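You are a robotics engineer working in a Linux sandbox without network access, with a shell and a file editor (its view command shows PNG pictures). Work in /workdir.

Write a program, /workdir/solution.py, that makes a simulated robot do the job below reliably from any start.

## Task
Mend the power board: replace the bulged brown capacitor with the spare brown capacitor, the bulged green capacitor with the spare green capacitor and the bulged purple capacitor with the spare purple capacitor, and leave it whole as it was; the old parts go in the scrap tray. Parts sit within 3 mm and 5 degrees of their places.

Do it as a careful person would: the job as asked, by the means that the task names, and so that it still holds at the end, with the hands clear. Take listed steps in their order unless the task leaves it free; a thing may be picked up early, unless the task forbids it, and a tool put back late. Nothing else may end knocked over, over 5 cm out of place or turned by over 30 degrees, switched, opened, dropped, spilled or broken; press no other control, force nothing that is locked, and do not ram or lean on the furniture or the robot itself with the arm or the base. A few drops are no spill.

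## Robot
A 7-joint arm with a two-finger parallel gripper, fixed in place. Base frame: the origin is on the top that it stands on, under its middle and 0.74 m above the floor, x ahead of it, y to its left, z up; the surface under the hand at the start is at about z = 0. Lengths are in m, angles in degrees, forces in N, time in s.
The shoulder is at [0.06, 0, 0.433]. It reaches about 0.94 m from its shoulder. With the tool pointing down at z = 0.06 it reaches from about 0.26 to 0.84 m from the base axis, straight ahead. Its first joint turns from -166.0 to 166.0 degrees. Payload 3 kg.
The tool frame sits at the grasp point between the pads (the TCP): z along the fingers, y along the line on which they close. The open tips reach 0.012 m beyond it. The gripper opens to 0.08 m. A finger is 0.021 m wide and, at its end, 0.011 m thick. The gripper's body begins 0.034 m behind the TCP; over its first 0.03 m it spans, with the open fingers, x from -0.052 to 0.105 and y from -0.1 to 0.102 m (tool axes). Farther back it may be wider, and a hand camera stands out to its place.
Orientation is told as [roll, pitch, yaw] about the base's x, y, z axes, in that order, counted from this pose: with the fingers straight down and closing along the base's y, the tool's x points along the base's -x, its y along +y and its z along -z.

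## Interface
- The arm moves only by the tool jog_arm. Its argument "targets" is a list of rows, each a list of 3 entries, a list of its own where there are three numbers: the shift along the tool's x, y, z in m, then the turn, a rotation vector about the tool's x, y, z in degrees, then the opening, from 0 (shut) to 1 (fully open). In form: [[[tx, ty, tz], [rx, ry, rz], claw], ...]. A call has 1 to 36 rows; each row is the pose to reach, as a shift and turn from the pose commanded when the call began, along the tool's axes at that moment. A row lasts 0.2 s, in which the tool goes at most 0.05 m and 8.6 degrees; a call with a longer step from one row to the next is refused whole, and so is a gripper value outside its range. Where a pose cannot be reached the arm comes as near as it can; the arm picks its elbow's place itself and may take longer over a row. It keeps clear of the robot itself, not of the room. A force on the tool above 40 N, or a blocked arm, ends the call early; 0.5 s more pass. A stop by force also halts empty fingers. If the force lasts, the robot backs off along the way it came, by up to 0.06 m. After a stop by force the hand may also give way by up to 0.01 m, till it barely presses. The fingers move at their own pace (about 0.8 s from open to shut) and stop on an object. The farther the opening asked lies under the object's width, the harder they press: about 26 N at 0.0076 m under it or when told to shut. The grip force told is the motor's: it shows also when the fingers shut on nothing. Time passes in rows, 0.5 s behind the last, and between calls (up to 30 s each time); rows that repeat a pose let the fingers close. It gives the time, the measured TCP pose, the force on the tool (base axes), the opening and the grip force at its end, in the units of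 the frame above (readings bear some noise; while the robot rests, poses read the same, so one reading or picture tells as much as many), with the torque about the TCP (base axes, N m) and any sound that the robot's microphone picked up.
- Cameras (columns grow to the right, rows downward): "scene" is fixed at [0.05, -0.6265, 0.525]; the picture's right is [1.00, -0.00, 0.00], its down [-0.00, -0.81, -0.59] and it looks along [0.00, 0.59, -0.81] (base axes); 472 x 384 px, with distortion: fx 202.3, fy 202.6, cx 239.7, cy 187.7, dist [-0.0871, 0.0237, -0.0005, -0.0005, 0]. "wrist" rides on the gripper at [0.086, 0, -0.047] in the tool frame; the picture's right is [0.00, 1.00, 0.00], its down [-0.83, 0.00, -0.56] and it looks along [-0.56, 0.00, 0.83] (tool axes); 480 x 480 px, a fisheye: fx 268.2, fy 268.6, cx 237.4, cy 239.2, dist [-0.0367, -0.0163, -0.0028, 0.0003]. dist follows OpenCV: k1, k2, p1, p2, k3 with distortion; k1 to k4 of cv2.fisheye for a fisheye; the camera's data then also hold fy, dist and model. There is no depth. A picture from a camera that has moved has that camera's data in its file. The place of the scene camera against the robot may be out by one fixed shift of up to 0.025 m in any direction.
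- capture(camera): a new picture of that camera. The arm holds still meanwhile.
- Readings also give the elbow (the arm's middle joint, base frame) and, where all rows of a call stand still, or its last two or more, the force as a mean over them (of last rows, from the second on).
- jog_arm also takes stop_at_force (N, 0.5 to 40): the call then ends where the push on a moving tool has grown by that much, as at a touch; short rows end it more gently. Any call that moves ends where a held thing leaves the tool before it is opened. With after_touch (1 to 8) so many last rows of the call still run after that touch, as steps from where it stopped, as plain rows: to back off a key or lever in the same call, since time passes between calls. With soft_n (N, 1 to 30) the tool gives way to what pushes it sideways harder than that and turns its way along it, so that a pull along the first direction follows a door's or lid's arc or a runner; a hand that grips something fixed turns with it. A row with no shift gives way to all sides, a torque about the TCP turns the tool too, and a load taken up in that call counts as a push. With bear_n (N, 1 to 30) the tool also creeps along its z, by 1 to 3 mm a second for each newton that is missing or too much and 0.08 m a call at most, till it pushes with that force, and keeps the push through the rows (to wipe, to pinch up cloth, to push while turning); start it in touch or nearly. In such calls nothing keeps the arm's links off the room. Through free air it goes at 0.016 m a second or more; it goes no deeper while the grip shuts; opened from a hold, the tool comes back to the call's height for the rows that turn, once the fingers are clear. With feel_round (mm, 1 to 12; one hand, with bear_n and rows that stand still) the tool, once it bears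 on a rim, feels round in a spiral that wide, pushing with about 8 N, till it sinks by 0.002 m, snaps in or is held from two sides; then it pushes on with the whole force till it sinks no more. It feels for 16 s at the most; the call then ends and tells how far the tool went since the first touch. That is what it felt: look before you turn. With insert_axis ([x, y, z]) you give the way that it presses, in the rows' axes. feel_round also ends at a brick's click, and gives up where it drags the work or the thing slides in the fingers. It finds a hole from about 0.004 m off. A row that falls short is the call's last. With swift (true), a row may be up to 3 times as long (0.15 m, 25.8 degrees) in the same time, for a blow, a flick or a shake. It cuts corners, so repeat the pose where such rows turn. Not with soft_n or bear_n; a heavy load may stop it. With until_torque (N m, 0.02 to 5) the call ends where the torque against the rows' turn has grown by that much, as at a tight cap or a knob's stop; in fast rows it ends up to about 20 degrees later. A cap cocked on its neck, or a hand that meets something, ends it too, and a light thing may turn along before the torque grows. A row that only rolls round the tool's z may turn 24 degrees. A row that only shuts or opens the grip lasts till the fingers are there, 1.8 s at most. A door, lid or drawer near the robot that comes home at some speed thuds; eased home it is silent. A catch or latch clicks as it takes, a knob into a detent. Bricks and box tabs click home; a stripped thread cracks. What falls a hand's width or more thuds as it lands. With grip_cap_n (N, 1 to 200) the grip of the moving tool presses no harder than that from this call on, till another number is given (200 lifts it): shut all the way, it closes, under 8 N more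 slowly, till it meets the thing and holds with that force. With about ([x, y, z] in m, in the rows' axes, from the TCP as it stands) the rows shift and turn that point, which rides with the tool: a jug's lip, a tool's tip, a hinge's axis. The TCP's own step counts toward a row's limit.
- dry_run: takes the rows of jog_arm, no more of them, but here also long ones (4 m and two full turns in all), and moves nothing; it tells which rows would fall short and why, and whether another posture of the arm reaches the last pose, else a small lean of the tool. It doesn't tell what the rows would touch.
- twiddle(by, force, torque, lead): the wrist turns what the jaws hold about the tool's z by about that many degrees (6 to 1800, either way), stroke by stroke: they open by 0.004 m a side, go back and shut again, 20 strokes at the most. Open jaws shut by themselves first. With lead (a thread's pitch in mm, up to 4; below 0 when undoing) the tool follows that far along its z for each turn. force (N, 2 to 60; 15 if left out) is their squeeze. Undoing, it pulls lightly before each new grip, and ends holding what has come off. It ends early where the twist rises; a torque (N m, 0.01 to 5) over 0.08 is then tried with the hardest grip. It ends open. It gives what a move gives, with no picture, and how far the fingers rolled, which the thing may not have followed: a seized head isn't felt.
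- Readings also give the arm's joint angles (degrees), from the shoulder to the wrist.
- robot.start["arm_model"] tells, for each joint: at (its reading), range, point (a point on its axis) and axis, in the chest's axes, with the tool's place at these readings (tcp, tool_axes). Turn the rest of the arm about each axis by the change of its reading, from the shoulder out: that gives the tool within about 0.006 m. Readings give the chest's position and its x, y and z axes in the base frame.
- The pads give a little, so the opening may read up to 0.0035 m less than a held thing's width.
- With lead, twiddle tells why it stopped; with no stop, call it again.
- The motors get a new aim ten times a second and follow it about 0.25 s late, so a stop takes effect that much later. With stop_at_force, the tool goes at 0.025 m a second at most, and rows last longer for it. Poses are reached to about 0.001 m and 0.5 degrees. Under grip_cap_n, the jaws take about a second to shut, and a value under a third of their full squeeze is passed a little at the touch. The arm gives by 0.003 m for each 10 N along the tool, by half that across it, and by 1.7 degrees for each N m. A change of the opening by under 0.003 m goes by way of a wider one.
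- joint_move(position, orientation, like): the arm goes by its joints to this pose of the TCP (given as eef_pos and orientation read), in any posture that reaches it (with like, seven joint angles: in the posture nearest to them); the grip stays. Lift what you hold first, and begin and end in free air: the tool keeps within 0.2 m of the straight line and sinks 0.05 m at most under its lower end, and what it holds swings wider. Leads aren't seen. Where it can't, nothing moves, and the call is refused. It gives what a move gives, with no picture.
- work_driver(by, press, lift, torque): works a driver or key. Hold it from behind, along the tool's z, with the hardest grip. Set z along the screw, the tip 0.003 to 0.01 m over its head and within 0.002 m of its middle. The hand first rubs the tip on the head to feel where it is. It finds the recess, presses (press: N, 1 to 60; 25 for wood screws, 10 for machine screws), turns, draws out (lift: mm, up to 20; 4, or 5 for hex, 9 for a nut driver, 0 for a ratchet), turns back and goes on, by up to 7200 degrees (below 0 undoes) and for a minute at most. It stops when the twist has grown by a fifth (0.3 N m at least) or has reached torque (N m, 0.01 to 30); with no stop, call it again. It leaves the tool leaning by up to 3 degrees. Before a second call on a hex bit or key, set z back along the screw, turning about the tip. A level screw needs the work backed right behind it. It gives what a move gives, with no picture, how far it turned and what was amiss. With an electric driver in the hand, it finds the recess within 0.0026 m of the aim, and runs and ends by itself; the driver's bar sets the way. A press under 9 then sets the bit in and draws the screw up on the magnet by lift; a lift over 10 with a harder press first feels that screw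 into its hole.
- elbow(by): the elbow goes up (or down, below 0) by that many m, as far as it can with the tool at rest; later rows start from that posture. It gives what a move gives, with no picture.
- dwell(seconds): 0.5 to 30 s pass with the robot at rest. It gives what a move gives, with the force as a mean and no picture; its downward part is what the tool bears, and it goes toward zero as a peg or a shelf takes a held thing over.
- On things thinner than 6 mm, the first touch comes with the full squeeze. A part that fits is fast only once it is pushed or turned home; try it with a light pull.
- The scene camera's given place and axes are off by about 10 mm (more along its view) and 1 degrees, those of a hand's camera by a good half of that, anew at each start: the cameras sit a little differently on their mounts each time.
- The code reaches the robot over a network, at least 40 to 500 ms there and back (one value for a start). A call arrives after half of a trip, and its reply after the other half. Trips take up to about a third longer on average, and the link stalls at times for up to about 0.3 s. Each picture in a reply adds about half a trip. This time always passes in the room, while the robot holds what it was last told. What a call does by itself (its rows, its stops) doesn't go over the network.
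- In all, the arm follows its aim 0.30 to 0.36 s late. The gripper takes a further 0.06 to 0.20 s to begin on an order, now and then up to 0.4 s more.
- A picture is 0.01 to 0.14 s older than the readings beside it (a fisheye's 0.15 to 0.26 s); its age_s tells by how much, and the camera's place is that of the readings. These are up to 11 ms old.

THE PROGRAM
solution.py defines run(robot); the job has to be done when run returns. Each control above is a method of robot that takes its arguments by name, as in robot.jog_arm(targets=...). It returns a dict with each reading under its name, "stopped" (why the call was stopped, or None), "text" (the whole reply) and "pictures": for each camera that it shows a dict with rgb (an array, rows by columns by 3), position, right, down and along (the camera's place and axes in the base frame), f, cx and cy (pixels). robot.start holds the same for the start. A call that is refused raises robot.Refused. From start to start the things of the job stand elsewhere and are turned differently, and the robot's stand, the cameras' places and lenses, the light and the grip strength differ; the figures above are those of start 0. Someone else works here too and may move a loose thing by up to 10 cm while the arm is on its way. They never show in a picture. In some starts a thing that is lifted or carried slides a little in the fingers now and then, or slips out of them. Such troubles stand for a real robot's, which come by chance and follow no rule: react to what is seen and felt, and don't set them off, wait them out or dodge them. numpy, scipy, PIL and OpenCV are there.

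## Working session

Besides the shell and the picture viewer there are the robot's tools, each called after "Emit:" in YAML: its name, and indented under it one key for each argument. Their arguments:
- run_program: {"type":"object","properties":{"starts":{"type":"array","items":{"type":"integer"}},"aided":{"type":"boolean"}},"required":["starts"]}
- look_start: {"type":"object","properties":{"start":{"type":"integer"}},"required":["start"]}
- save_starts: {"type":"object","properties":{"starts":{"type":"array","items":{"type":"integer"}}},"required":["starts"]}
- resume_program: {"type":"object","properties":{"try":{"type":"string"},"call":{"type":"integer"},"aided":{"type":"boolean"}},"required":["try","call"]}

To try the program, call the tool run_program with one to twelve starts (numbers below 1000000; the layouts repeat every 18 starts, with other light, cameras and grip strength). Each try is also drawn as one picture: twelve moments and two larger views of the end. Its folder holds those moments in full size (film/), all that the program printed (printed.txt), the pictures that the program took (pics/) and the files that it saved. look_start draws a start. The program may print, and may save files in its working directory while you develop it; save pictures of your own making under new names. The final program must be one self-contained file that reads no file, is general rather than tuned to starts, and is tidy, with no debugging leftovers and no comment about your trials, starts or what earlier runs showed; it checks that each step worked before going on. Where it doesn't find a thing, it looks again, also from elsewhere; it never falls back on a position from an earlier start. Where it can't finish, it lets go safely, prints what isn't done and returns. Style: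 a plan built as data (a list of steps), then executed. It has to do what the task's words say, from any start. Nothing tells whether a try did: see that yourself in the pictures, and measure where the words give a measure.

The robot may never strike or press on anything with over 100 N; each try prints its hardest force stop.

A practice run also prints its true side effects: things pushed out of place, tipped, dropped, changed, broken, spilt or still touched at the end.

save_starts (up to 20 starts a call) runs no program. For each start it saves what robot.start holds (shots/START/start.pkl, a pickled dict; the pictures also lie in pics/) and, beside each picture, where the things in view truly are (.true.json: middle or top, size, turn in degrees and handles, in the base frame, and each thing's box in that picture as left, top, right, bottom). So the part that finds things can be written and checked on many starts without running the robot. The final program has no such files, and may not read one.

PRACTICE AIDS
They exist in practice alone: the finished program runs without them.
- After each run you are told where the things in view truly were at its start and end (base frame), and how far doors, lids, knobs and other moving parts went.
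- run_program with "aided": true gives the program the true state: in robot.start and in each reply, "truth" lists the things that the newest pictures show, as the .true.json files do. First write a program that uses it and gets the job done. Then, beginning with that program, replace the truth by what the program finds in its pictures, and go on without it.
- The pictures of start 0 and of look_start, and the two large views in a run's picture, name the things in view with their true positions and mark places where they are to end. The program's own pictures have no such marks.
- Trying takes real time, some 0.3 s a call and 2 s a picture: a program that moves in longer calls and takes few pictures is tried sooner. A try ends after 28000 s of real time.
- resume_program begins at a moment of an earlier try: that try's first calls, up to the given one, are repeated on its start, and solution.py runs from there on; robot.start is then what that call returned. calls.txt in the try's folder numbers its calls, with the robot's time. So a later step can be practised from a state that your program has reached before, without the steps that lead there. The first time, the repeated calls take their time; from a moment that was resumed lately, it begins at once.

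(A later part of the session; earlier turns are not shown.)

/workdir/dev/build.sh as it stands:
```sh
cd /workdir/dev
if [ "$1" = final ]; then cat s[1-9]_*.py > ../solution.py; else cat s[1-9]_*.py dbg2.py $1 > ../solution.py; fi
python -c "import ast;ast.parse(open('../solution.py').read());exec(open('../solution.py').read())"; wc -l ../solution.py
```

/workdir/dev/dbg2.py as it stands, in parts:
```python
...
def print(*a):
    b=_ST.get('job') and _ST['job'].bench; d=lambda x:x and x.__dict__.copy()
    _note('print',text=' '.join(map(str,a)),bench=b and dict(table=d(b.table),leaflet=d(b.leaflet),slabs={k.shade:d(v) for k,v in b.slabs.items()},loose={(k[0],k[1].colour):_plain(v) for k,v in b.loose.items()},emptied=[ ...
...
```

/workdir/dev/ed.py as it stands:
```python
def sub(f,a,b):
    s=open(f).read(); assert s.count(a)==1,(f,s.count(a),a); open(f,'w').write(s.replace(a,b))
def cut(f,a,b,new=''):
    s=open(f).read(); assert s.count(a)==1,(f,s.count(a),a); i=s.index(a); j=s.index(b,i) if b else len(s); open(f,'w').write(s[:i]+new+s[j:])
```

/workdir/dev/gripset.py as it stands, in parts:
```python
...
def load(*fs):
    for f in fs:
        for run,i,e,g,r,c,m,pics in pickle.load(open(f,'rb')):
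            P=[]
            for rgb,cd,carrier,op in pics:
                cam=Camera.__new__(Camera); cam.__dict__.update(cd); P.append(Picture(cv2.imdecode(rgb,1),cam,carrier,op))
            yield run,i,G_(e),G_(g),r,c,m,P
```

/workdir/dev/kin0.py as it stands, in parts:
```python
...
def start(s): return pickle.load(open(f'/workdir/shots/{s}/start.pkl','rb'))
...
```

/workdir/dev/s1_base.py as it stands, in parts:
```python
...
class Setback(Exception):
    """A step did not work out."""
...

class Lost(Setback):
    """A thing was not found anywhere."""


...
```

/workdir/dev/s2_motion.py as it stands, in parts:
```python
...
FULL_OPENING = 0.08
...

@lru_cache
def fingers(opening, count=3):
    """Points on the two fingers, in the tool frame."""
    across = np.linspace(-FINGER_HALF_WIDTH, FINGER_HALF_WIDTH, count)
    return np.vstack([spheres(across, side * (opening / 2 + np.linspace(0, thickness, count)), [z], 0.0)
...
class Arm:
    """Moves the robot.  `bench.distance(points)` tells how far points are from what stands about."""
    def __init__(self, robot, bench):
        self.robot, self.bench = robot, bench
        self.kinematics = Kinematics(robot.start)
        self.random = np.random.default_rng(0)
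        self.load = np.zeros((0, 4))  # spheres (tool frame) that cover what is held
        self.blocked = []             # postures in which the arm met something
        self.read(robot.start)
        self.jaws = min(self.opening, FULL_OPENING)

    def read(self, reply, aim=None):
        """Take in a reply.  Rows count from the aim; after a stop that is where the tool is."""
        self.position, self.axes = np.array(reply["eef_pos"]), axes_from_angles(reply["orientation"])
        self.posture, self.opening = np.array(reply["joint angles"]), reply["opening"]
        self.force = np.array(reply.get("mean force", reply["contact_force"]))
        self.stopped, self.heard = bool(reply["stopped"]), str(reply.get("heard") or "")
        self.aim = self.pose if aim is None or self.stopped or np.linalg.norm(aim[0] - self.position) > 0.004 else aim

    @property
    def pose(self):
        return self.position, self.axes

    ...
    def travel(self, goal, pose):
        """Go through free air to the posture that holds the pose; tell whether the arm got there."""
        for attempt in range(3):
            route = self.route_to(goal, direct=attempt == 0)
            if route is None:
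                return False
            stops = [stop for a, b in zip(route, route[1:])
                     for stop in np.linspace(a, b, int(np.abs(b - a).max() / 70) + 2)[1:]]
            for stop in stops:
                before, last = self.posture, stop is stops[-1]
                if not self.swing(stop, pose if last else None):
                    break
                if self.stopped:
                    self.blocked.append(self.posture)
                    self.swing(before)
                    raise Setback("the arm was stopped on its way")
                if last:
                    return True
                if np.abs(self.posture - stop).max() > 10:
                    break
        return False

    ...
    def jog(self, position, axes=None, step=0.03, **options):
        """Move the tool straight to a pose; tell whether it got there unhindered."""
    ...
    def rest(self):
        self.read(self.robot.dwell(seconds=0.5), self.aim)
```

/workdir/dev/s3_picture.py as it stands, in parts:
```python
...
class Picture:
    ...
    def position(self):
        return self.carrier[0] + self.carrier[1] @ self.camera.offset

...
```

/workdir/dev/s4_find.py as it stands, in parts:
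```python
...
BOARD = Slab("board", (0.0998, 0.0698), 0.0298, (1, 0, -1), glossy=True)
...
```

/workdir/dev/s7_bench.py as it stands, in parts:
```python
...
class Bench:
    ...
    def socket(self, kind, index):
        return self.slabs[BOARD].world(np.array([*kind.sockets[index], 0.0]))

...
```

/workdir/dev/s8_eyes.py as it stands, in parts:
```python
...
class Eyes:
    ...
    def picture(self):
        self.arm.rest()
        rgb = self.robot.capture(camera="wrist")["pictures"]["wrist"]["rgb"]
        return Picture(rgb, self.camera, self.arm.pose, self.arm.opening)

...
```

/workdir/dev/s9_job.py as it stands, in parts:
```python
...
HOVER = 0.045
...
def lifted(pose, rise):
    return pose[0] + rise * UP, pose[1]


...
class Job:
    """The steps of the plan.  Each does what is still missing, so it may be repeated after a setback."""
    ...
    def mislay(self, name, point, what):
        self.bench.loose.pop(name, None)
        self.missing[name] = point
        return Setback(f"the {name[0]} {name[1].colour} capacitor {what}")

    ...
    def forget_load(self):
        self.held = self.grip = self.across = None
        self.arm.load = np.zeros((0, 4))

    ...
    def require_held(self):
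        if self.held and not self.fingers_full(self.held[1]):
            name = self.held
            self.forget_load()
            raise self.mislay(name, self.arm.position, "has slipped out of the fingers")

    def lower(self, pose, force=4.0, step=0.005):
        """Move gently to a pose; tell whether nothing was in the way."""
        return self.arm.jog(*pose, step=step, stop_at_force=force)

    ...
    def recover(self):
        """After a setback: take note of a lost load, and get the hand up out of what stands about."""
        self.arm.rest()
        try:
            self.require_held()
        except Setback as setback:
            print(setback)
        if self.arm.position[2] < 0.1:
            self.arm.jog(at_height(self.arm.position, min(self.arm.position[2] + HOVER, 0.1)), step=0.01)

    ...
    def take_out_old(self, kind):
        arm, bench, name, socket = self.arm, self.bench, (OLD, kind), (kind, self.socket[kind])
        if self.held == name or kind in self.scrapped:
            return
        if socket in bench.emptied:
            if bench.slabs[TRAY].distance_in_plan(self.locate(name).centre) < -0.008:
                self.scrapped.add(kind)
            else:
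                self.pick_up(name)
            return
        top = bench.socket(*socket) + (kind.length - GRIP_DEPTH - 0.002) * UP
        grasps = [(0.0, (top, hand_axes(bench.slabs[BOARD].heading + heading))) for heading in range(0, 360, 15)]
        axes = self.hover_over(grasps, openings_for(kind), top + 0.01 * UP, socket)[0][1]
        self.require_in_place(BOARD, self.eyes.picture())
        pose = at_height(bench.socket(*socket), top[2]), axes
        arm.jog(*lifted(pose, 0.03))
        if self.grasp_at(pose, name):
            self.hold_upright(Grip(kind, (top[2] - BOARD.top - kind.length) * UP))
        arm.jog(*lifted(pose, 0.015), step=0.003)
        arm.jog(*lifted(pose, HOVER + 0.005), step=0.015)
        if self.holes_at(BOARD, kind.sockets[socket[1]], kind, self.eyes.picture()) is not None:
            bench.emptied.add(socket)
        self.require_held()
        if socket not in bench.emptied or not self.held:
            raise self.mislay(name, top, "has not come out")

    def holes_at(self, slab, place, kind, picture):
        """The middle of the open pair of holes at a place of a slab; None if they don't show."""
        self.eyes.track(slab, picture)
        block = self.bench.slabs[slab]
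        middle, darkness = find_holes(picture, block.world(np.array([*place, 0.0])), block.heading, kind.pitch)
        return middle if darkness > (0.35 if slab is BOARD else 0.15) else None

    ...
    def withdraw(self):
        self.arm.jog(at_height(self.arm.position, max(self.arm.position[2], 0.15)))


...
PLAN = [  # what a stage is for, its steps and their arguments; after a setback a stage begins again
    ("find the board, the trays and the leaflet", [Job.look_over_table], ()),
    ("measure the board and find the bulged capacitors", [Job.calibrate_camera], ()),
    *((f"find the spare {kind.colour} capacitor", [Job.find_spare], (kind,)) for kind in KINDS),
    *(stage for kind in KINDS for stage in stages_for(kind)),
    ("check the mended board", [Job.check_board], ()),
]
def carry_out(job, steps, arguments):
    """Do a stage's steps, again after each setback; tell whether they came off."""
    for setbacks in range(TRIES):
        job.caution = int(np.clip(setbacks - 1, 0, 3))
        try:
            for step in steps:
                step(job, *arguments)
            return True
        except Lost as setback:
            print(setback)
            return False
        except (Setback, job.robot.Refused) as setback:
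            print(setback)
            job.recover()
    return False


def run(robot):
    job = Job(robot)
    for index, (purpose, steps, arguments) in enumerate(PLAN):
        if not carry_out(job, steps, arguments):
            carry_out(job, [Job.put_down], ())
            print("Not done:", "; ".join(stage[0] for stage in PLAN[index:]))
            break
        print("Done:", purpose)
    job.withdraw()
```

```bash
cd /workdir/dev; cat s6_hand.py s7_bench.py s8_eyes.py; cat tr.py chk.py ed.py
```

```text
# --------------------------------------------------------------------------- tops, stripes and holes

@dataclass
class Grip:
    """How a capacitor stands in the fingers, in the tool frame: the middle of its top, its lean about the line
    on which they close, and the bearing of its stripe."""
    kind: Kind
    top: np.ndarray
    lean: float = 0.0
    roll: float = 0.0
    measured: bool = False

    @property
    def axes(self):
        """Its own axes: x towards the stripe, z from the legs to the top."""
        return turn("y", self.lean) @ turn("z", self.roll) @ np.diag([1.0, -1.0, -1.0])

    def points(self, local):
        return self.top + local @ self.axes.T

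    def tool_pose(self, foot, stripe):
        """The tool's pose that stands the body on `foot` with the stripe towards that heading."""
        axes = turn("z", stripe) @ self.axes.T
        return foot + self.kind.length * UP - axes @ self.top, axes


def step_across(picture, image, pixels):
    """How an image's values fall from a pixel inside a curve, which runs round its middle, to one outside."""
    normals = unit(np.gradient(pixels, axis=0)[:, ::-1] * [1, -1])
    normals *= np.sign((normals * (pixels - pixels.mean(0))).sum())
    return picture.read(image, pixels - normals) - picture.read(image, pixels + normals)


def lid_contrast(picture, pixels):
    """How clearly a metal top ends at this closed curve, from 0 to about 1."""
    whiteness = picture.whiteness
    inside = picture.read(whiteness, (pixels + pixels.mean(0)) / 2).mean()
    return np.sqrt(np.maximum(step_across(picture, whiteness, pixels), 0) / (inside + 25)).mean()


def foot_contrast(picture, pixels):
    """How clearly the colour changes across this arc, from 0 to about 1."""
    change = np.linalg.norm(step_across(picture, np.sqrt(picture.smooth + 5), pixels), axis=1)
    return np.sqrt(change / 5).mean()


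def best_of(score, grid, step):
    """The values that score best: the best of a grid, then polished."""
    start = np.array(max(grid, key=score), float)
    simplex = start + step * np.eye(len(start) + 1, len(start))
    return minimize(lambda values: -score(values), start, method="Nelder-Mead",
                    options=dict(initial_simplex=simplex, xatol=0.02, fatol=1e-4)).x


def cross_match(picture, grip, shift=0.0):
    """How well the dark lines on a held top agree with a cross at 45 degrees to the stripe (-1 to 1)."""
    radius = grip.kind.radius * LID
    middle, *arms = picture.pixels_on_tool(grip.points(np.vstack([np.zeros(3), circle(np.array([45, 135])) * radius])))
    arms = np.array(arms) - middle
    corner = np.round(middle).astype(int) - 25
    pixels = picture.grid[corner[1]:corner[1] + 51, corner[0]:corner[0] + 51].reshape(-1, 2)
    weights = np.clip((0.8 - np.linalg.norm((pixels - middle) @ np.linalg.inv(arms), axis=1)) / 0.15, 0, 1)
    pixels, weights = pixels[weights > 0], weights[weights > 0]
    gaps = (pixels - middle - shift) @ unit(arms[:, ::-1] * [1, -1]).T
    lines = np.exp(-gaps ** 2 / 1.6).max(1)
    x, y = ((pixels - middle) / 20).T
    shading = np.column_stack([x * 0 + 1, x, y, x * x, x * y, y * y]) * weights[:, None]
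    both = np.column_stack([lines, -picture.rgb[pixels[:, 1], pixels[:, 0]].sum(1)]) * weights[:, None]
    both -= shading @ np.linalg.lstsq(shading, both, rcond=None)[0]
    return float(unit(both[:, 0]) @ unit(both[:, 1]))


def locate_grip(pictures, expected):
    """The place and lean of a held capacitor from its top and the rim of its foot, and how clear the top's rim is.

    One camera tells no depth, so the top is taken to have slid along the fingers only."""
    kind = expected.kind
    lid = circle(np.arange(30, 331, 10)) * kind.radius * LID
    foot = circle(np.arange(-55, 56, 5)) * (kind.radius - FOOT_ROUNDING) - kind.length * UP

    def moved(values):
        return replace(expected, top=expected.top + np.array([0, *values[:2]]) / 1000, lean=expected.lean + values[3],
                       roll=expected.roll + 3 * values[4])

    def contrast(measure, points):
        return np.mean([measure(picture, picture.pixels_on_tool(points)) for picture in pictures])

    def clarity(values):
        return contrast(lid_contrast, moved(values).points(lid * (1 + values[2] / 20)))

    def top_score(values):
        return (clarity(values) + 0.3 * np.mean([cross_match(picture, moved(values)) for picture in pictures])
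                - 0.012 * np.sqrt(1 + (np.array(values[:4]) / [1.0, 2.0, 1.0, 2.0]) ** 2).sum())

    def whole_score(values):
        return top_score(values) + 0.5 * contrast(foot_contrast, replace(moved(values), roll=0.0).points(foot))

    first = best_of(top_score, lattice([0], np.arange(-10, 14, 0.5), [0], [0], np.arange(-12, 13, 4)).reshape(-1, 5), 0.7)
    values = best_of(whole_score, [[*first[:3], lean, first[4]] for lean in np.arange(-25, 25.1, 1)], 0.7)
    return replace(moved(values), roll=expected.roll), clarity(values)


def find_roll(pictures, grip):
    """The grip with its stripe's bearing made exact by the cross on the top, and how well the cross shows."""
    def score(values):
        turned = replace(grip, roll=grip.roll + values[0])
        return np.mean([cross_match(picture, turned, np.array(values[1:]) / 5) for picture in pictures])

    values = best_of(score, lattice(np.arange(-42, 43, 6), [0], [-5, 0, 5]).reshape(-1, 3), 2.0)
    return replace(grip, roll=grip.roll + values[0]), score(values)


def lid_at(picture, kind, top):
    """For a capacitor that should stand with its top here: how far off the top shows and how clearly."""
    rim = circle(np.arange(0, 360, 10)) * kind.radius * LID

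    def score(shift):
        return lid_contrast(picture, picture.pixels(top + np.append(shift, 0) / 1000 + rim))

    shift = best_of(score, lattice(*[np.arange(-6, 6.1, 1)] * 2).reshape(-1, 2), 0.5)
    return np.linalg.norm(shift) / 1000, score(shift)


def top_tint(pictures, kind, top):
    """The tint of a capacitor's top: grey on a sound one, rust red on a bulged one."""
    disc = top + circle(np.arange(0, 360, 30)) * np.array([0.15, 0.3, 0.45])[:, None, None] * kind.radius
    tints = [picture.sample(picture.tint, disc).mean((0, 1)) for picture in pictures if picture.shows(disc).all()]
    return np.median(tints, axis=0) if tints else np.full(2, np.nan)


def find_holes(picture, middle, heading, pitch):
    """The middle of a pair of holes near where it should be, and how dark they are (0 to about 1)."""
    red = np.log(picture.smooth[..., 0] + 10)
    darkness = cv2.GaussianBlur(cv2.morphologyEx(red, cv2.MORPH_BLACKHAT, np.ones((13, 13))), (0, 0), 1.2)
    places = middle + lattice(*[np.arange(-25, 26) * 1e-4] * 2, [0.0]).reshape(-1, 3)
    holes = places + level(heading) * pitch / 2 * np.array([-1, 1])[:, None, None]
    scores = np.sqrt(picture.sample(darkness, holes).prod(0)) * picture.shows(holes).all(0)
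    return places[scores.argmax()], scores.max()


# --------------------------------------------------------------------------- what stands on the table

BOARD_PARTS = [  # middle, half sizes and top of the base plate, the transformer, the heat sinks and the low parts
    ((0.0, 0.0), (0.112, 0.082), 0.007),
    ((0.004, 0.013), (0.017, 0.018), 0.057),
    ((0.0, 0.058), (0.08, 0.012), 0.063),
    ((-0.072, 0.0), (0.014, 0.052), 0.048),
]
TRAY_FLOOR = 0.004
STORE_HEIGHT = 0.14


class Bench:
    """What has been seen on the table.  Until all large things are, the space under `ceiling` counts as taken."""

    def __init__(self):
        self.table = self.leaflet = None
        self.ceiling = LEAFLET_HEIGHT + 0.015
        self.slabs, self.loose, self.emptied = {}, {}, set()

    @property
    def inward(self):
        return self.table.heading + 90

    def from_edge(self, along, depth):
        """The point on the table this far along the front edge from the robot, and this far in from it."""
        foot = self.table.local(np.zeros(3))[0]
        return self.table.world(np.array([foot - np.sign(foot) * along, depth - self.table.half[1], 0.0]))

    def socket(self, kind, index):
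        return self.slabs[BOARD].world(np.array([*kind.sockets[index], 0.0]))

    def fixtures(self, ignoring=None):
        """Blocks for the board, the trays and the leaflet, but for one socket's capacitor."""
        board, foam, tray, leaflet = self.slabs[BOARD], self.slabs[FOAM], self.slabs[TRAY], self.leaflet
        blocks = [board, foam, replace(foam, half=(0.07, 0.035), top=0.007)]
        blocks += [Block(board.world(np.array([*middle, 0])), board.heading, half, top) for middle, half, top in BOARD_PARTS]
        blocks += [Block(self.socket(kind, index), 0.0, (kind.radius,) * 2, BOARD.top + kind.length + BULGE,
                         rounding=kind.radius)
                   for kind in KINDS for index in (0, 1) if (kind, index) not in self.emptied | {ignoring}]
        for x, y in ((1, 0), (-1, 0), (0, 1), (0, -1)):
            middle = np.array([x * (tray.half[0] - 0.002), y * (tray.half[1] - 0.002), 0])
            blocks.append(replace(tray, centre=tray.world(middle), half=np.where([x, y], 0.002, tray.half)))
        return blocks + [replace(leaflet, half=(leaflet.half[0] + 0.015, leaflet.half[1] * (1 - 0.8 * share)),
                                 top=leaflet.top * (share + 0.125)) for share in np.arange(8) / 8]

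    def things(self, ignoring=None):
        """Blocks for all that stands on the table, but for one loose capacitor or one socket's."""
        return self.fixtures(ignoring) + [can.block() for name, can in self.loose.items() if name != ignoring]

    def surroundings(self):
        """Blocks for the table, the wall behind it, the door behind the robot and the bottles beside the leaflet."""
        back = self.table.local(self.leaflet.centre)[1] + self.table.half[1] if self.leaflet else 2 * self.table.half[1]
        return [self.table, Block(self.from_edge(0.7, back + 0.41), self.table.heading, (1.2, 0.3), 2.0),
                Block(self.from_edge(-0.5, back + 0.26), self.table.heading, (0.5, 0.3), 2.0),
                Block(self.from_edge(1.1, back + 0.1), self.table.heading, (0.42, 0.17), STORE_HEIGHT)]

    def distance(self, points):
        gaps = [block.distance(points) for block in self.surroundings() + ([] if self.ceiling else self.things())]
        return np.min(gaps + ([points[..., 2] - self.ceiling] if self.ceiling else []), axis=0)

    def finger_room(self, pose, opening, ignoring):
        """The gap between the fingers and all but what they grasp and what they stand on."""
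        points = pose[0] + fingers(opening, 8)[:, :3] @ pose[1].T + 0.003 * UP
        return min((block.distance(points).min() for block in self.things(ignoring)
                    if block.distance_in_plan(pose[0]) < 0.06), default=0.02)

    def room_in_plan(self, points, floor, ignoring, overhang=0.0):
        """How far points keep from the table's edge and from what rises above a floor; less `overhang` if it is tall."""
        gaps = [block.distance_in_plan(points) - overhang * (block.top > floor + 0.016)
                for block in self.things(ignoring) if block.top > floor + 0.002]
        return np.min(gaps + [-self.table.distance_in_plan(points)])

    def hides(self, target, eye):
        """Whether something stands close before a point as seen from a camera's place."""
        sight = target + np.outer(np.arange(0.004, 0.06, 0.002), unit(eye - target))
        return self.ceiling is None and any(block.distance(sight).min() < 0 for block in self.fixtures())

    def floor_under(self, point):
        """The height of what a loose thing at this place rests on."""
        floors = ((BOARD, BOARD.top), (FOAM, FOAM.top), (TRAY, TRAY_FLOOR))
        return max([height for slab, height in floors if self.slabs[slab].distance_in_plan(point) < 0], default=0.0)

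    def rim_under(self, can):
        """If a capacitor stands with its legs wedged at the rim of the foam's tray, the way that rim runs; else None."""
        foam = self.slabs[FOAM]
        outside = np.abs(foam.local(can.centre)) - foam.half
        if can.standing and -0.018 < outside.max() < 0.012:
            return level(foam.heading + 90 * outside.argmin())
        return None

    def within_reach(self, points):
        """Which points lie on the table between the robot, the leaflet and the end of the arm's reach."""
        ahead = points @ unit(self.from_edge(1.0, 0.0) - self.from_edge(0.0, 0.0))
        return ((self.table.distance_in_plan(points) < -0.002) & (ahead > 0.14) & (np.linalg.norm(points, axis=-1) < 0.88)
                & (self.leaflet.local(points)[..., 1] < -self.leaflet.half[1] - 0.005)
                & (ROBOT_STAND[0].distance_in_plan(points) > 0.01))

    def on_open_table(self, points):
        return (self.within_reach(points) & (self.slabs[BOARD].distance_in_plan(points) > 0.018)
                & (self.slabs[TRAY].distance_in_plan(points) > 0))


# --------------------------------------------------------------------------- looking

ALL_ROUND = np.arange(0, 360, 45)
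WELL_SEEN = 0.3
OLD, SPARE = "bulged", "spare"


class Eyes:
    """Takes the pictures and keeps the bench up to date with them."""

    def __init__(self, robot, arm, bench):
        self.robot, self.arm, self.bench = robot, arm, bench
        self.camera = Camera(robot.start["pictures"]["wrist"], arm.pose)
        self.overview = []

    def picture(self):
        self.arm.rest()
        rgb = self.robot.capture(camera="wrist")["pictures"]["wrist"]["rgb"]
        return Picture(rgb, self.camera, self.arm.pose, self.arm.opening)

    def blindness(self, target, pose):
        """The penalty for a tool pose from which the camera would not see the target."""
        return 5.0 * self.bench.hides(target, pose[0] + pose[1] @ self.camera.offset)

    def look(self, target, distance, tilt, headings=ALL_ROUND):
        """A list with a picture of the target from one of the headings; empty if the arm gets to none."""
        sight = self.camera.offset + self.camera.axes[:, 2] * distance
        poses = [(target - axes @ sight, axes) for axes in (hand_axes(heading, tilt) for heading in headings)]
        try:
            self.arm.reach([(self.blindness(target, pose), [pose]) for pose in poses])
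        except NoWay:
            return []
        return [self.picture()]

    def survey(self, shift=0.0):
        """Three pictures from high above the working part of the table."""
        targets = [self.bench.from_edge(along + shift, 0.2 - shift / 2) for along in (0.48, 0.3, 0.68)]
        self.overview = [picture for target in targets
                         for picture in self.look(target, 0.45, 28, heading_of(target) + np.arange(90, 271, 45))]
        return self.overview

    # ---- the large things

    def find_large_things(self, pictures):
        bench = self.bench
        bench.table = find_table(pictures) or bench.table
        bench.table = fit_rim(pictures, MAT, bench.table, sides=((1, -1),), count=120)[0]
        bench.leaflet = find_leaflet(pictures, bench.table) or bench.leaflet
        for slab in (BOARD, FOAM, TRAY):
            block = find_slab(pictures, slab)
            if block:
                bench.slabs[slab] = block
        return bench.leaflet is not None and len(bench.slabs) == 3

    def board_views(self, wishes=((0.25, 34, 180), (0.2, 15, 270), (0.19, 20, 90), (0.2, 0, 0), (0.17, 10, 200))):
        board = self.bench.slabs[BOARD]
        return [picture for distance, tilt, heading in wishes
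                for picture in self.look(board.world(np.zeros(3)), distance, tilt,
                                         board.heading + heading + np.array([0, -20, 20]))]

    def orient_board(self, pictures):
        """Tell the board's two ends apart by where its capacitors stand."""
        def standing(board):
            return sum(top_tint(pictures, kind, board.world(np.array([*socket, kind.length])))[1] > -0.42
                       for kind in KINDS for socket in kind.sockets)

        board = self.bench.slabs[BOARD]
        self.bench.slabs[BOARD] = max(board, replace(board, heading=board.heading + 180), key=standing)

    def track(self, slab, picture):
        """Follow a slab that should be about where it was; tell whether it is."""
        block = self.bench.slabs[slab]
        if slab is TRAY:
            floor = replace(block, half=np.array(TRAY.half) - 0.008, top=TRAY_FLOOR)
            return picture.sample(picture.mask("mat"), rim_of(floor)[0]).mean() < 0.1
        fitted, agree = fit_rim([picture], slab, block)
        if agree.reshape(2, 2).sum(1).min() >= 7:
            block = fitted
        points, outward = rim_of(block)
        astray = (picture.sample(picture.mask(slab.shade), points + 0.007 * outward)
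                  + picture.sample(picture.mask("mat"), points - 0.005 * outward))
        there = agree.sum() >= 15 and astray.sum() < 14
        if there:
            self.bench.slabs[slab] = block
        return there

    def track_edge(self, point):
        """Correct the table's front edge by what the camera shows of it near a point; return the shift."""
        picture, table, outward = self.picture(), self.bench.table, -level(self.bench.inward)
        points = point + np.outer(np.linspace(-0.08, 0.08, 30), level(table.heading))
        pixels, _, found = rim_hits(picture, MAT, points, np.tile(outward, (30, 1)), 50)
        shifts = (picture.on_plane(pixels[found], 0.0) - points[found]) @ outward
        if len(shifts) < 8 or (np.abs(shifts - np.median(shifts)) < 0.003).sum() < 8:
            raise Setback("the table's edge does not show")
        shift = outward * np.median(shifts)
        self.bench.table = replace(table, centre=table.centre[:2] + shift[:2])
        return shift

    def find_again(self, slab):
        """Look for a slab that is no longer where it was."""
        last = self.bench.slabs[slab]
        for shift in (None, 0.0, 0.08):
            pictures = self.look(last.world(np.zeros(3)), 0.32, 28) if shift is None else self.survey(shift)
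            block = find_slab(pictures, slab)
            if block:
                self.bench.slabs[slab] = replace(block, heading=last.heading + wrap(block.heading - last.heading, 180))
                if slab is BOARD:
                    self.orient_board(pictures)
                return
        raise Setback(f"the {slab.shade} is not to be seen")

    # ---- loose capacitors

    def could_be(self, name, can, in_tray):
        """Whether a body is none of the known ones of its colour."""
        bench, kind = self.bench, can.kind
        known = [other.centre for key, other in bench.loose.items() if key != name and other.kind == kind]
        known += [bench.socket(kind, index) for index in (0, 1) if (kind, index) not in bench.emptied]
        return (bench.within_reach(can.centre) and (in_tray or bench.slabs[TRAY].distance_in_plan(can.centre) > 0)
                and all(apart(can.centre, place) > 1.6 * kind.radius for place in known))

    def inspect(self, name, point, in_tray=False):
        """Look closely, from above and from aside, for a capacitor near a point; None if it isn't there."""
        bench, kind = self.bench, name[1]
        floor = bench.floor_under(point)
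        pictures = self.look(at_height(point, floor), 0.18, 34) or self.look(at_height(point, floor), 0.22, 15)
        nearby = leads(pictures, kind, lambda points: bench.within_reach(points) & (apart(points, point) < 0.13), floor)
        nearby = [lead for lead in nearby if self.could_be(name, Can(kind, lead, UP), in_tray)][:4]
        if not nearby:
            return None
        pictures += self.look(nearby[0], 0.15, 5, heading_of(self.arm.axes[:, 0]) + np.array([90, -90, 45, -45, 0]))
        for lead in nearby:
            showing = [picture for picture in pictures if picture.shows(lead)] or pictures[:1]
            heights = {bench.floor_under(lead + level(heading) * 0.015) for heading in ALL_ROUND}
            can, quality = fit_can(showing, ways_to_rest(kind, pictures[0], lead, heights))
            if quality > WELL_SEEN and self.could_be(name, can, in_tray):
                return right_way_round(showing, can)
        return None

    def places_to_search(self, kind, near):
        """Where to look for a loose capacitor: first where it was, then wherever fresh overviews show something."""
        bench = self.bench
        yield from [near] if near is not None else leads(self.overview, kind, bench.on_open_table)[:2]
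        for shift in (0.0, 0.08):
            yield from leads(self.survey(shift), kind, bench.on_open_table)[:3]
            yield from (bench.slabs[slab].world(np.zeros(3)) for slab in (BOARD, TRAY))

    def find_loose(self, name, near=None):
        self.bench.loose.pop(name, None)
        for count, point in enumerate(self.places_to_search(name[1], near)):
            can = self.inspect(name, point, in_tray=name[0] == OLD or count > 3)
            if can:
                self.bench.loose[name] = can
                return can
        raise Lost(f"the {name[0]} {name[1].colour} capacitor is not to be seen")

    def from_aside(self, can, heading):
        """A list with a picture of a capacitor's side, from as low as the arm gets."""
        headings = heading + np.array([0, -25, 25])
        return self.look(can.centre, 0.15, -20, headings) or self.look(can.centre, 0.14, -3, headings)

    def find_stripe(self, name):
        """Look at a loose capacitor from its sides for the stripe that marks its negative leg."""
        can = self.bench.loose[name]
        headings = heading_of(side_of(can.axis)) + np.array([0, 120, 240] if can.standing else [0, 180])
        pictures = [picture for heading in headings for picture in self.from_aside(can, heading)]
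        seen = pictures and self.confirm(name, pictures)
        if seen:
            seen.stripe = stripe_of(pictures, seen)
        return seen

    def stripe_points(self, can, heading):
        """Whether the stripe of a standing capacitor is towards this heading rather than away from it."""
        pictures = []
        for side in (heading, heading + 180):
            pictures += self.from_aside(can, side)
            if pictures and stripe_of(pictures, can) @ level(heading) > 0.7:
                return True
        return not pictures or stripe_of(pictures, can) @ level(heading) > 0

    def confirm(self, name, pictures=None):
        """Check, unless pictures are given from where the hand is, that a loose capacitor still lies where it did; None if not."""
        can = self.bench.loose[name]
        seen, quality = fit_can(pictures or [self.picture()], [can])
        if quality < WELL_SEEN or apart(seen.centre, can.centre) > 0.008 or seen.axis @ can.axis < 0.94:
            return None
        self.bench.loose[name] = seen
        return seen


"""trace RUN [from] [to] : compact listing of a run's log"""
import sys,numpy as np
from view import log
np.set_printoptions(precision=1,suppress=True,linewidth=200)
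def f(x):
    if isinstance(x,dict):
        if 'top' in x and 'roll' in x: return f"grip({x['top']*1000} l{x['lean']:.1f} r{x['roll']:.1f})"
        if 'axis' in x: return f"can({x['kind']} {x['centre']*1000} {'U' if abs(x['axis'][2])>.85 else round(np.degrees(np.arctan2(x['axis'][1],x['axis'][0])))})"
        if 'half' in x: return f"block({x['centre']*1000} {x['heading']:.1f})"
    if isinstance(x,np.ndarray): return str(x*1000 if x.shape==(3,) else x.shape)
    if isinstance(x,(list,tuple)): return '('+' '.join(map(f,x))+')'
    if isinstance(x,(float,np.floating)): return f'{x:.3g}'
    return str(x)
def trace(run,a=0,b=10**9,moves=True):
    L=log(run)
    for i,(n,k,o) in enumerate(L):
        if not a<=i<=b: continue
        if n=='note':
            if k['tag']=='print': print(i,'>>>',k['text'])
            elif k['tag']=='enter': print(i,'==',k['name'],f(k['args'])[:80])
            elif k['name'] not in('right_way_round',): print(i,'   ',k['name'],f(k['value']))
        elif isinstance(o,str): print(i,n,o[:150])
        elif n=='capture': 
            if moves: print(i,'  capture')
        elif n=='dry_run':
            if o.get('would fall short'): print(i,'  dry:',o['text'][:150])
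        elif n!='start' and n!='dwell' and (moves or o['stopped'] and 'as was asked' not in o['stopped'] or o.get('heard')):
            print(i,f"  c{k['call']} t{o['t']:.0f}",n[:5],{a:b for a,b in k.items() if a in('stop_at_force','bear_n','feel_round')} or '',np.array(o['eef_pos'])*1000,np.round(o['orientation']).astype(int),'F',np.array(o['contact_force']),f"op{o['opening']*1000:.1f}",o.get('heard') or '',(o['stopped'] or '')[:70])
if __name__=='__main__':
    A=[x for x in sys.argv[1:] if x!='-q']; trace(A[0],*map(int,A[1:]),moves='-q' not in sys.argv) if len(A)>1 else trace(A[0],moves='-q' not in sys.argv)
"""chk.py RUNPREFIX... : verdict and disturbances from aided logs"""
import sys,glob,pickle,numpy as np
exec(open('s1_base.py').read())
np.set_printoptions(precision=0,suppress=True)
for f in sorted((f for a in sys.argv[1:] for f in glob.glob(f'../runs/{a}*/log.pkl')),key=lambda f:(f.split('/')[2][:3],int(f.split('/')[2].split('start')[1].split('_')[0]))):
    L=pickle.load(open(f,'rb')); first={}; last={}; ev=[]; prev=None; far={}
    for i,(n,k,o) in enumerate(L):
        if not isinstance(o,dict) or not o.get('truth'): continue
        T={t['name']:t for t in o['truth'] if 'centre' in t}
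        for nm,t in T.items():
            c=np.array(t['centre'])
            if 'capacitor' not in nm and nm in first: far[nm]=max(far.get(nm,0),np.linalg.norm(c-first[nm]['centre']))
            if 'capacitor' in nm and nm in last and 'eef_pos' in o and np.linalg.norm(c-last[nm]['centre'])>0.012 and np.linalg.norm(c-o['eef_pos'])>0.06 and np.linalg.norm(np.array(last[nm]['centre'])-last[nm]['eef'])>0.06: ev.append(f"{i}:{nm[:9]} moved {np.linalg.norm(c-last[nm]['centre'])*1000:.0f}")
            first.setdefault(nm,t)
            if 'eef_pos' in o: last[nm]=dict(t,eef=np.array(o['eef_pos']))
        if 'eef_pos' in o:
            R=axes_from_angles(o['orientation']); h=[(nm,(np.array(t['centre'])-o['eef_pos'])@R) for nm,t in T.items() if 'capacitor' in nm and np.linalg.norm(np.array(t['centre'])-o['eef_pos'])<0.035]
            h=min(h,key=lambda x:np.linalg.norm(x[1])) if h and 0.009<o['opening']<0.0185 and o['grip_force']>10 else None
            if h and prev and prev[0]==h[0] and np.linalg.norm(h[1]-prev[1])>0.0022: ev.append(f"{i}:{h[0][:9]} slid {(h[1]-prev[1])*1000}")
            if prev and not h and o['opening']<0.005: ev.append(f'{i}:LOST')
            prev=h
    bad=[]; tray=last.get('scrap tray')
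    for c,z in (('brown',.043),('green',.040),('purple',.038)):
        s,o0,o1=last[f'spare {c} capacitor'],first[f'bulged {c} capacitor'],last[f'bulged {c} capacitor']; b0,b1=first['dead power board'],last['dead power board']
        loc=lambda t,b:(np.array(t['centre'])-b['centre'])@turn('z',b['yaw'])
        if np.linalg.norm((loc(s,b1)-loc(o0,b0))[:2])>0.003 or abs(s['centre'][2]-z)>0.0015 or abs(wrap(s['yaw']-b1['yaw']))>3: bad.append('spare '+c)
        if (np.abs(loc(o1,tray))>[0.075,0.055,0.01]).any(): bad.append('old '+c)
    print(f.split('/')[2],'OK' if not bad else bad,{k:round(v*1000) for k,v in far.items() if v>0.004} or '',*ev)
def sub(f,a,b):
    s=open(f).read(); assert s.count(a)==1,(f,s.count(a),a); open(f,'w').write(s.replace(a,b))
def cut(f,a,b,new=''):
    s=open(f).read(); assert s.count(a)==1,(f,s.count(a),a); i=s.index(a); j=s.index(b,i) if b else len(s); open(f,'w').write(s[:i]+new+s[j:])
```

```bash
cd /workdir/dev; cat x2.py x3.py; python - <<'E'
from ed import *
sub('s1_base.py','''class Lost(Setback):''','''class Slipped(Setback):
    """What was held has left the fingers."""


class Lost(Setback):''')
sub('s2_motion.py','''        self.read(robot.start)
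        self.jaws = min(self.opening, FULL_OPENING)
''','''        self.jaws = min(robot.start["opening"], FULL_OPENING)
        self.read(robot.start)
''')
sub('s2_motion.py','''        """Take in a reply.  Rows count from the aim; after a stop that is where the tool is."""''','''        """Take in a reply and see that the load is still held.  Rows count from the aim; a stop resets it."""''')
sub('s2_motion.py','''> 0.004 else aim
''','''> 0.004 else aim
        if len(self.load) and self.jaws == 0 and self.opening < 2 * self.load[0, 3] - 0.005:
            self.load = NO_LOAD
            raise Slipped("the fingers are empty")
''')
sub('s2_motion.py','''        self.load = np.zeros((0, 4))  # spheres (tool frame) that cover what is held
        self.blocked = []             # postures in which the arm met something
''','''        self.load = NO_LOAD  # spheres (tool frame) that cover what is held, each as wide as that is
        self.blocked = []    # postures in which the arm met something
''')
sub('s2_motion.py','''

@lru_cache
def fingers(''','''NO_LOAD = np.zeros((0, 4))


@lru_cache
def fingers(''')
sub('s2_motion.py','''                if self.stopped:
                    self.blocked.append''','''                if self.stopped:
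                    self.rest()
                    self.blocked.append''')
E
grep -n "require_held\|np.zeros((0, 4))\|fingers_full" s9_job.py; sed -n '/^HAND/,/^def fingers/p' s2_motion.py
```

```text
def run(robot):
    import builtins
    P=builtins.print
    st=robot.start; pose=(np.array(st['eef_pos']),axes_from_angles(st['orientation'])); aim=[pose]; last=[st]
    def go(goal,jaw=0.0,**k):
        o,f=aim[0]; poses=between(aim[0],goal,0.004,4)
        r=robot.jog_arm(targets=[[(f.T@(p-o)).tolist(),turn_vector(f.T@a).tolist(),jaw] for p,a in poses],**k); aim[0]=poses[-1]; last[0]=r; return r
    def see(tag):
        T={t['name']:t for t in robot.capture(camera='wrist')['truth']}
        P(tag,[(T[n]['centre'],T[n]['yaw'],T[n]['tilt']) for n in ('spare green capacitor','spares tray') if n in T],last[0]['contact_force'],last[0]['torque'],last[0]['opening'],last[0]['stopped'])
    inward=level(DIR); pivot=at_height(pose[0],0.013)+inward*0.008
    if TURN:
        go(pose,0.3); pose=(pose[0],turn('z',TURN)@pose[1]); go(pose,0.3); go(pose,0.0)
    def at(rise,t):
        R=turn_by(np.cross(UP,inward)*t); return pivot+rise*UP+R@(pose[0]-pivot),R@pose[1]
    for t in (10,20,30,36,42): go(at(0,t)); see(f'tilt {t}')
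    for z in (0.003,0.008,0.015): go(at(z,42)); see(f'up {z}')
    go(at(0.02,0)); see('straight')
DIR,TURN=182,0
def run(robot):
    import builtins
    P=builtins.print
    st=robot.start; aim=[(np.array(st['eef_pos']),axes_from_angles(st['orientation']))]
    def go(goal,step=0.03,jaw=0.0,**k):
        o,f=aim[0]; poses=between(aim[0],goal,step,6)
        r=robot.jog_arm(targets=[[(f.T@(p-o)).tolist(),turn_vector(f.T@a).tolist(),jaw] for p,a in poses],**k)
        aim[0]=(np.array(r['eef_pos']),axes_from_angles(r['orientation'])) if r['stopped'] or 'bear_n' in k else poses[-1]; return r
    def see():
        T={t['name']:t for t in robot.capture(camera='wrist')['truth']}; t=T['spare purple capacitor']; P('   ',t['centre'],t['yaw'],t['tilt'],T['scrap tray']['centre']); return t
    tray=Block(np.array([0.517,-0.274]),-32,TRAY.half,TRAY.top); out=level(-122)
    ax=hand_axes(58)
    go((at_height(aim[0][0],0.09),ax))
    for mode in ('roll','roll','axis','roll','diag'):
        t=see(); axis=level(t['yaw']+90); axis*=np.sign(axis@out) if mode!='x' else 1
        c=np.array(t['centre'])+axis*0.003; side=side_of(axis); side*=np.sign(side@out)
        u=dict(roll=side,axis=axis,diag=unit(axis-side))[mode]
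        p=c-0.007*u*(mode=='roll'); p=p+out*max(0.0125-tray.distance_in_plan(p),0)
        go((at_height(p,0.05),ax)); r=go((at_height(p,0.02),ax),0.003,stop_at_force=2); P(mode,np.round((p-c)*1000,1),r['eef_pos'],r['contact_force'])
        r=go((aim[0][0]+u*0.025,ax),0.002,bear_n=3); P(r['eef_pos'],r['contact_force'],r['stopped'])
        go((at_height(aim[0][0],0.07),ax),0.01)
    see()
106:    def fingers_full(self, kind):
111:        if not self.fingers_full(name[1]):
113:        if not self.fingers_full(name[1]):
133:        self.arm.load = np.zeros((0, 4))
139:    def require_held(self):
140:        if self.held and not self.fingers_full(self.held[1]):
151:        self.require_held()
157:            self.require_held()
305:        self.require_held()
331:        self.require_held()
356:        self.require_held()
360:        self.require_held()
403:        self.require_held()
406:        self.require_held()
450:        self.require_held()
501:        self.require_held()
572:        self.require_held()
HAND = np.vstack([
    spheres([-0.012, 0.012], np.linspace(-0.092, 0.092, 15), [-0.044], 0.012),
    spheres([0.0], np.linspace(-0.074, 0.074, 7), [-0.072], 0.034),
    spheres([-0.037], [-0.015, 0.015], [-0.077, -0.1], 0.02),
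    spheres([0.094], [0.0], [-0.057], 0.023),
    spheres([0.07], [0.0], [-0.082], 0.016),
    spheres([0.045], [0.0], [-0.1], 0.02),
    spheres([0.0], [0.0], [-0.125], 0.06),
    spheres([0.0], [0.0], [-0.18, -0.24], 0.07),
])
NO_LOAD = np.zeros((0, 4))


@lru_cache
def fingers(opening, count=3):
```

```bash
cd /workdir/dev; python - <<'E'
import glob,pickle,numpy as np,collections
# distribution of openings while holding, and 'stopped' texts
C=collections.Counter(); ops=[]
for f in glob.glob('../runs/04[12]*/log.pkl'):
    L=pickle.load(open(f,'rb'))
    for n,k,o in L:
        if isinstance(o,dict) and 'opening' in o:
            if o.get('stopped'): C[o['stopped'][:90]]+=1
            if o['grip_force']>10 and 0.003<o['opening']: ops.append(round(o['opening']*1000*2)/2)
import re
D=collections.Counter()
for k,v in C.items(): D[re.sub(r'[\d.]+','#',k)]+=v
print(D); print(sorted(collections.Counter(ops).items()))
E
```

```text
Counter({'stopped in row #: the force on the tool changed by as much as was asked; the commanded pos': 296, 'stopped in row #: it sank and bears again, or is held from two sides; the commanded pose i': 69, 'stopped in row #: the force on the tool changed by as much as was asked; the commanded po': 1})
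[(11.5, 185), (12.0, 718), (12.5, 57), (14.0, 7), (14.5, 282), (15.0, 675), (15.5, 13), (16.0, 7), (16.5, 241), (17.0, 589)]
```

```bash
cd /workdir/dev; python - <<'E'
from ed import *
f='s9_job.py'
sub(f,"self.arm.load = np.zeros((0, 4))","self.arm.load = NO_LOAD")
cut(f,"    def require_held(self):","    def lower(")
cut(f,'''        self.arm.rest()
        try:
            self.require_held()''',"        if self.arm.position[2] < 0.1:",'''        if self.held and not len(self.arm.load):
            print(self.mislay(self.held, self.arm.position, "has slipped out of the fingers"))
            self.forget_load()
        self.arm.rest()
''')
s=open(f).read(); s=s.replace("        self.require_held()\n",""); open(f,'w').write(s)
sub(f,'''        arm.jog(*lifted(pose, 0.015), step=0.003)
        arm.jog(*lifted(pose, HOVER + 0.005), step=0.015)
        if self.holes_at(BOARD, kind.sockets[socket[1]], kind, self.eyes.picture()) is not None:
            bench.emptied.add(socket)
        if socket not in bench.emptied or not self.held:
            raise self.mislay(name, top, "has not come out")
''','''            arm.jog(*lifted(pose, 0.015), step=0.003)
            bench.emptied.add(socket)
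        arm.jog(*lifted(pose, HOVER + 0.005), step=0.015)
        if self.holes_at(BOARD, kind.sockets[socket[1]], kind, self.eyes.picture()) is None:
            raise Setback(f"the socket of the bulged {kind.colour} capacitor does not look empty")
        bench.emptied.add(socket)
        if not self.held:
            raise self.mislay(name, top, "has fallen out of its socket")
''')
sub(f,'''        try:
            for step in steps:''','''        try:
            if setbacks:
                job.recover()
            for step in steps:''')
sub(f,'''            print(setback)
            job.recover()
''','''            print(setback)
''')
sub(f,'''            carry_out(job, [Job.put_down], ())
            print("Not done:", "; ".join(stage[0] for stage in PLAN[index:]))
            break
        print("Done:", purpose)
    job.withdraw()
''','''            carry_out(job, [Job.recover, Job.put_down, Job.withdraw], ())
            print("Not done:", "; ".join(stage[0] for stage in PLAN[index:]))
            return
        print("Done:", purpose)
''')
sub(f,'''    ("check the mended board", [Job.check_board], ()),''','''    ("check the mended board", [Job.check_board, Job.withdraw], ()),''')
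E
cat > x5.py <<'E'
# dev: let the load fall at random moments
_rd=Arm.read; _DR={'n':0,'left':2}
def _read(self,reply,aim=None):
    _rd(self,reply,aim)
    if 'rng' not in _DR: _DR['rng']=np.random.default_rng(int(np.asarray(self.robot.start['pictures']['wrist']['rgb'],int).sum())+SALT)
    job=_ST.get('job')
    if len(self.load) and self.jaws==0 and _DR['left'] and self.position[2]>0.03 and not self.stopped and 'mean force' not in reply:
        if _DR['rng'].random()<1/22:
            _DR['left']-=1; print('DROP',job.held[0],job.held[1].colour,np.round(self.position*1000))
            z=[[0,0,0],[0,0,0]]; self.robot.jog_arm(targets=[z+[0.36]]); self.robot.dwell(seconds=0.5)
            _rd(self,self.robot.jog_arm(targets=[z+[0.0]]),aim)
Arm.read=_read
SALT=0
E
sh build.sh x5.py; grep -n "fingers_full" s9_job.py
```

```text
2018 ../solution.py
106:    def fingers_full(self, kind):
111:        if not self.fingers_full(name[1]):
113:        if not self.fingers_full(name[1]):
```

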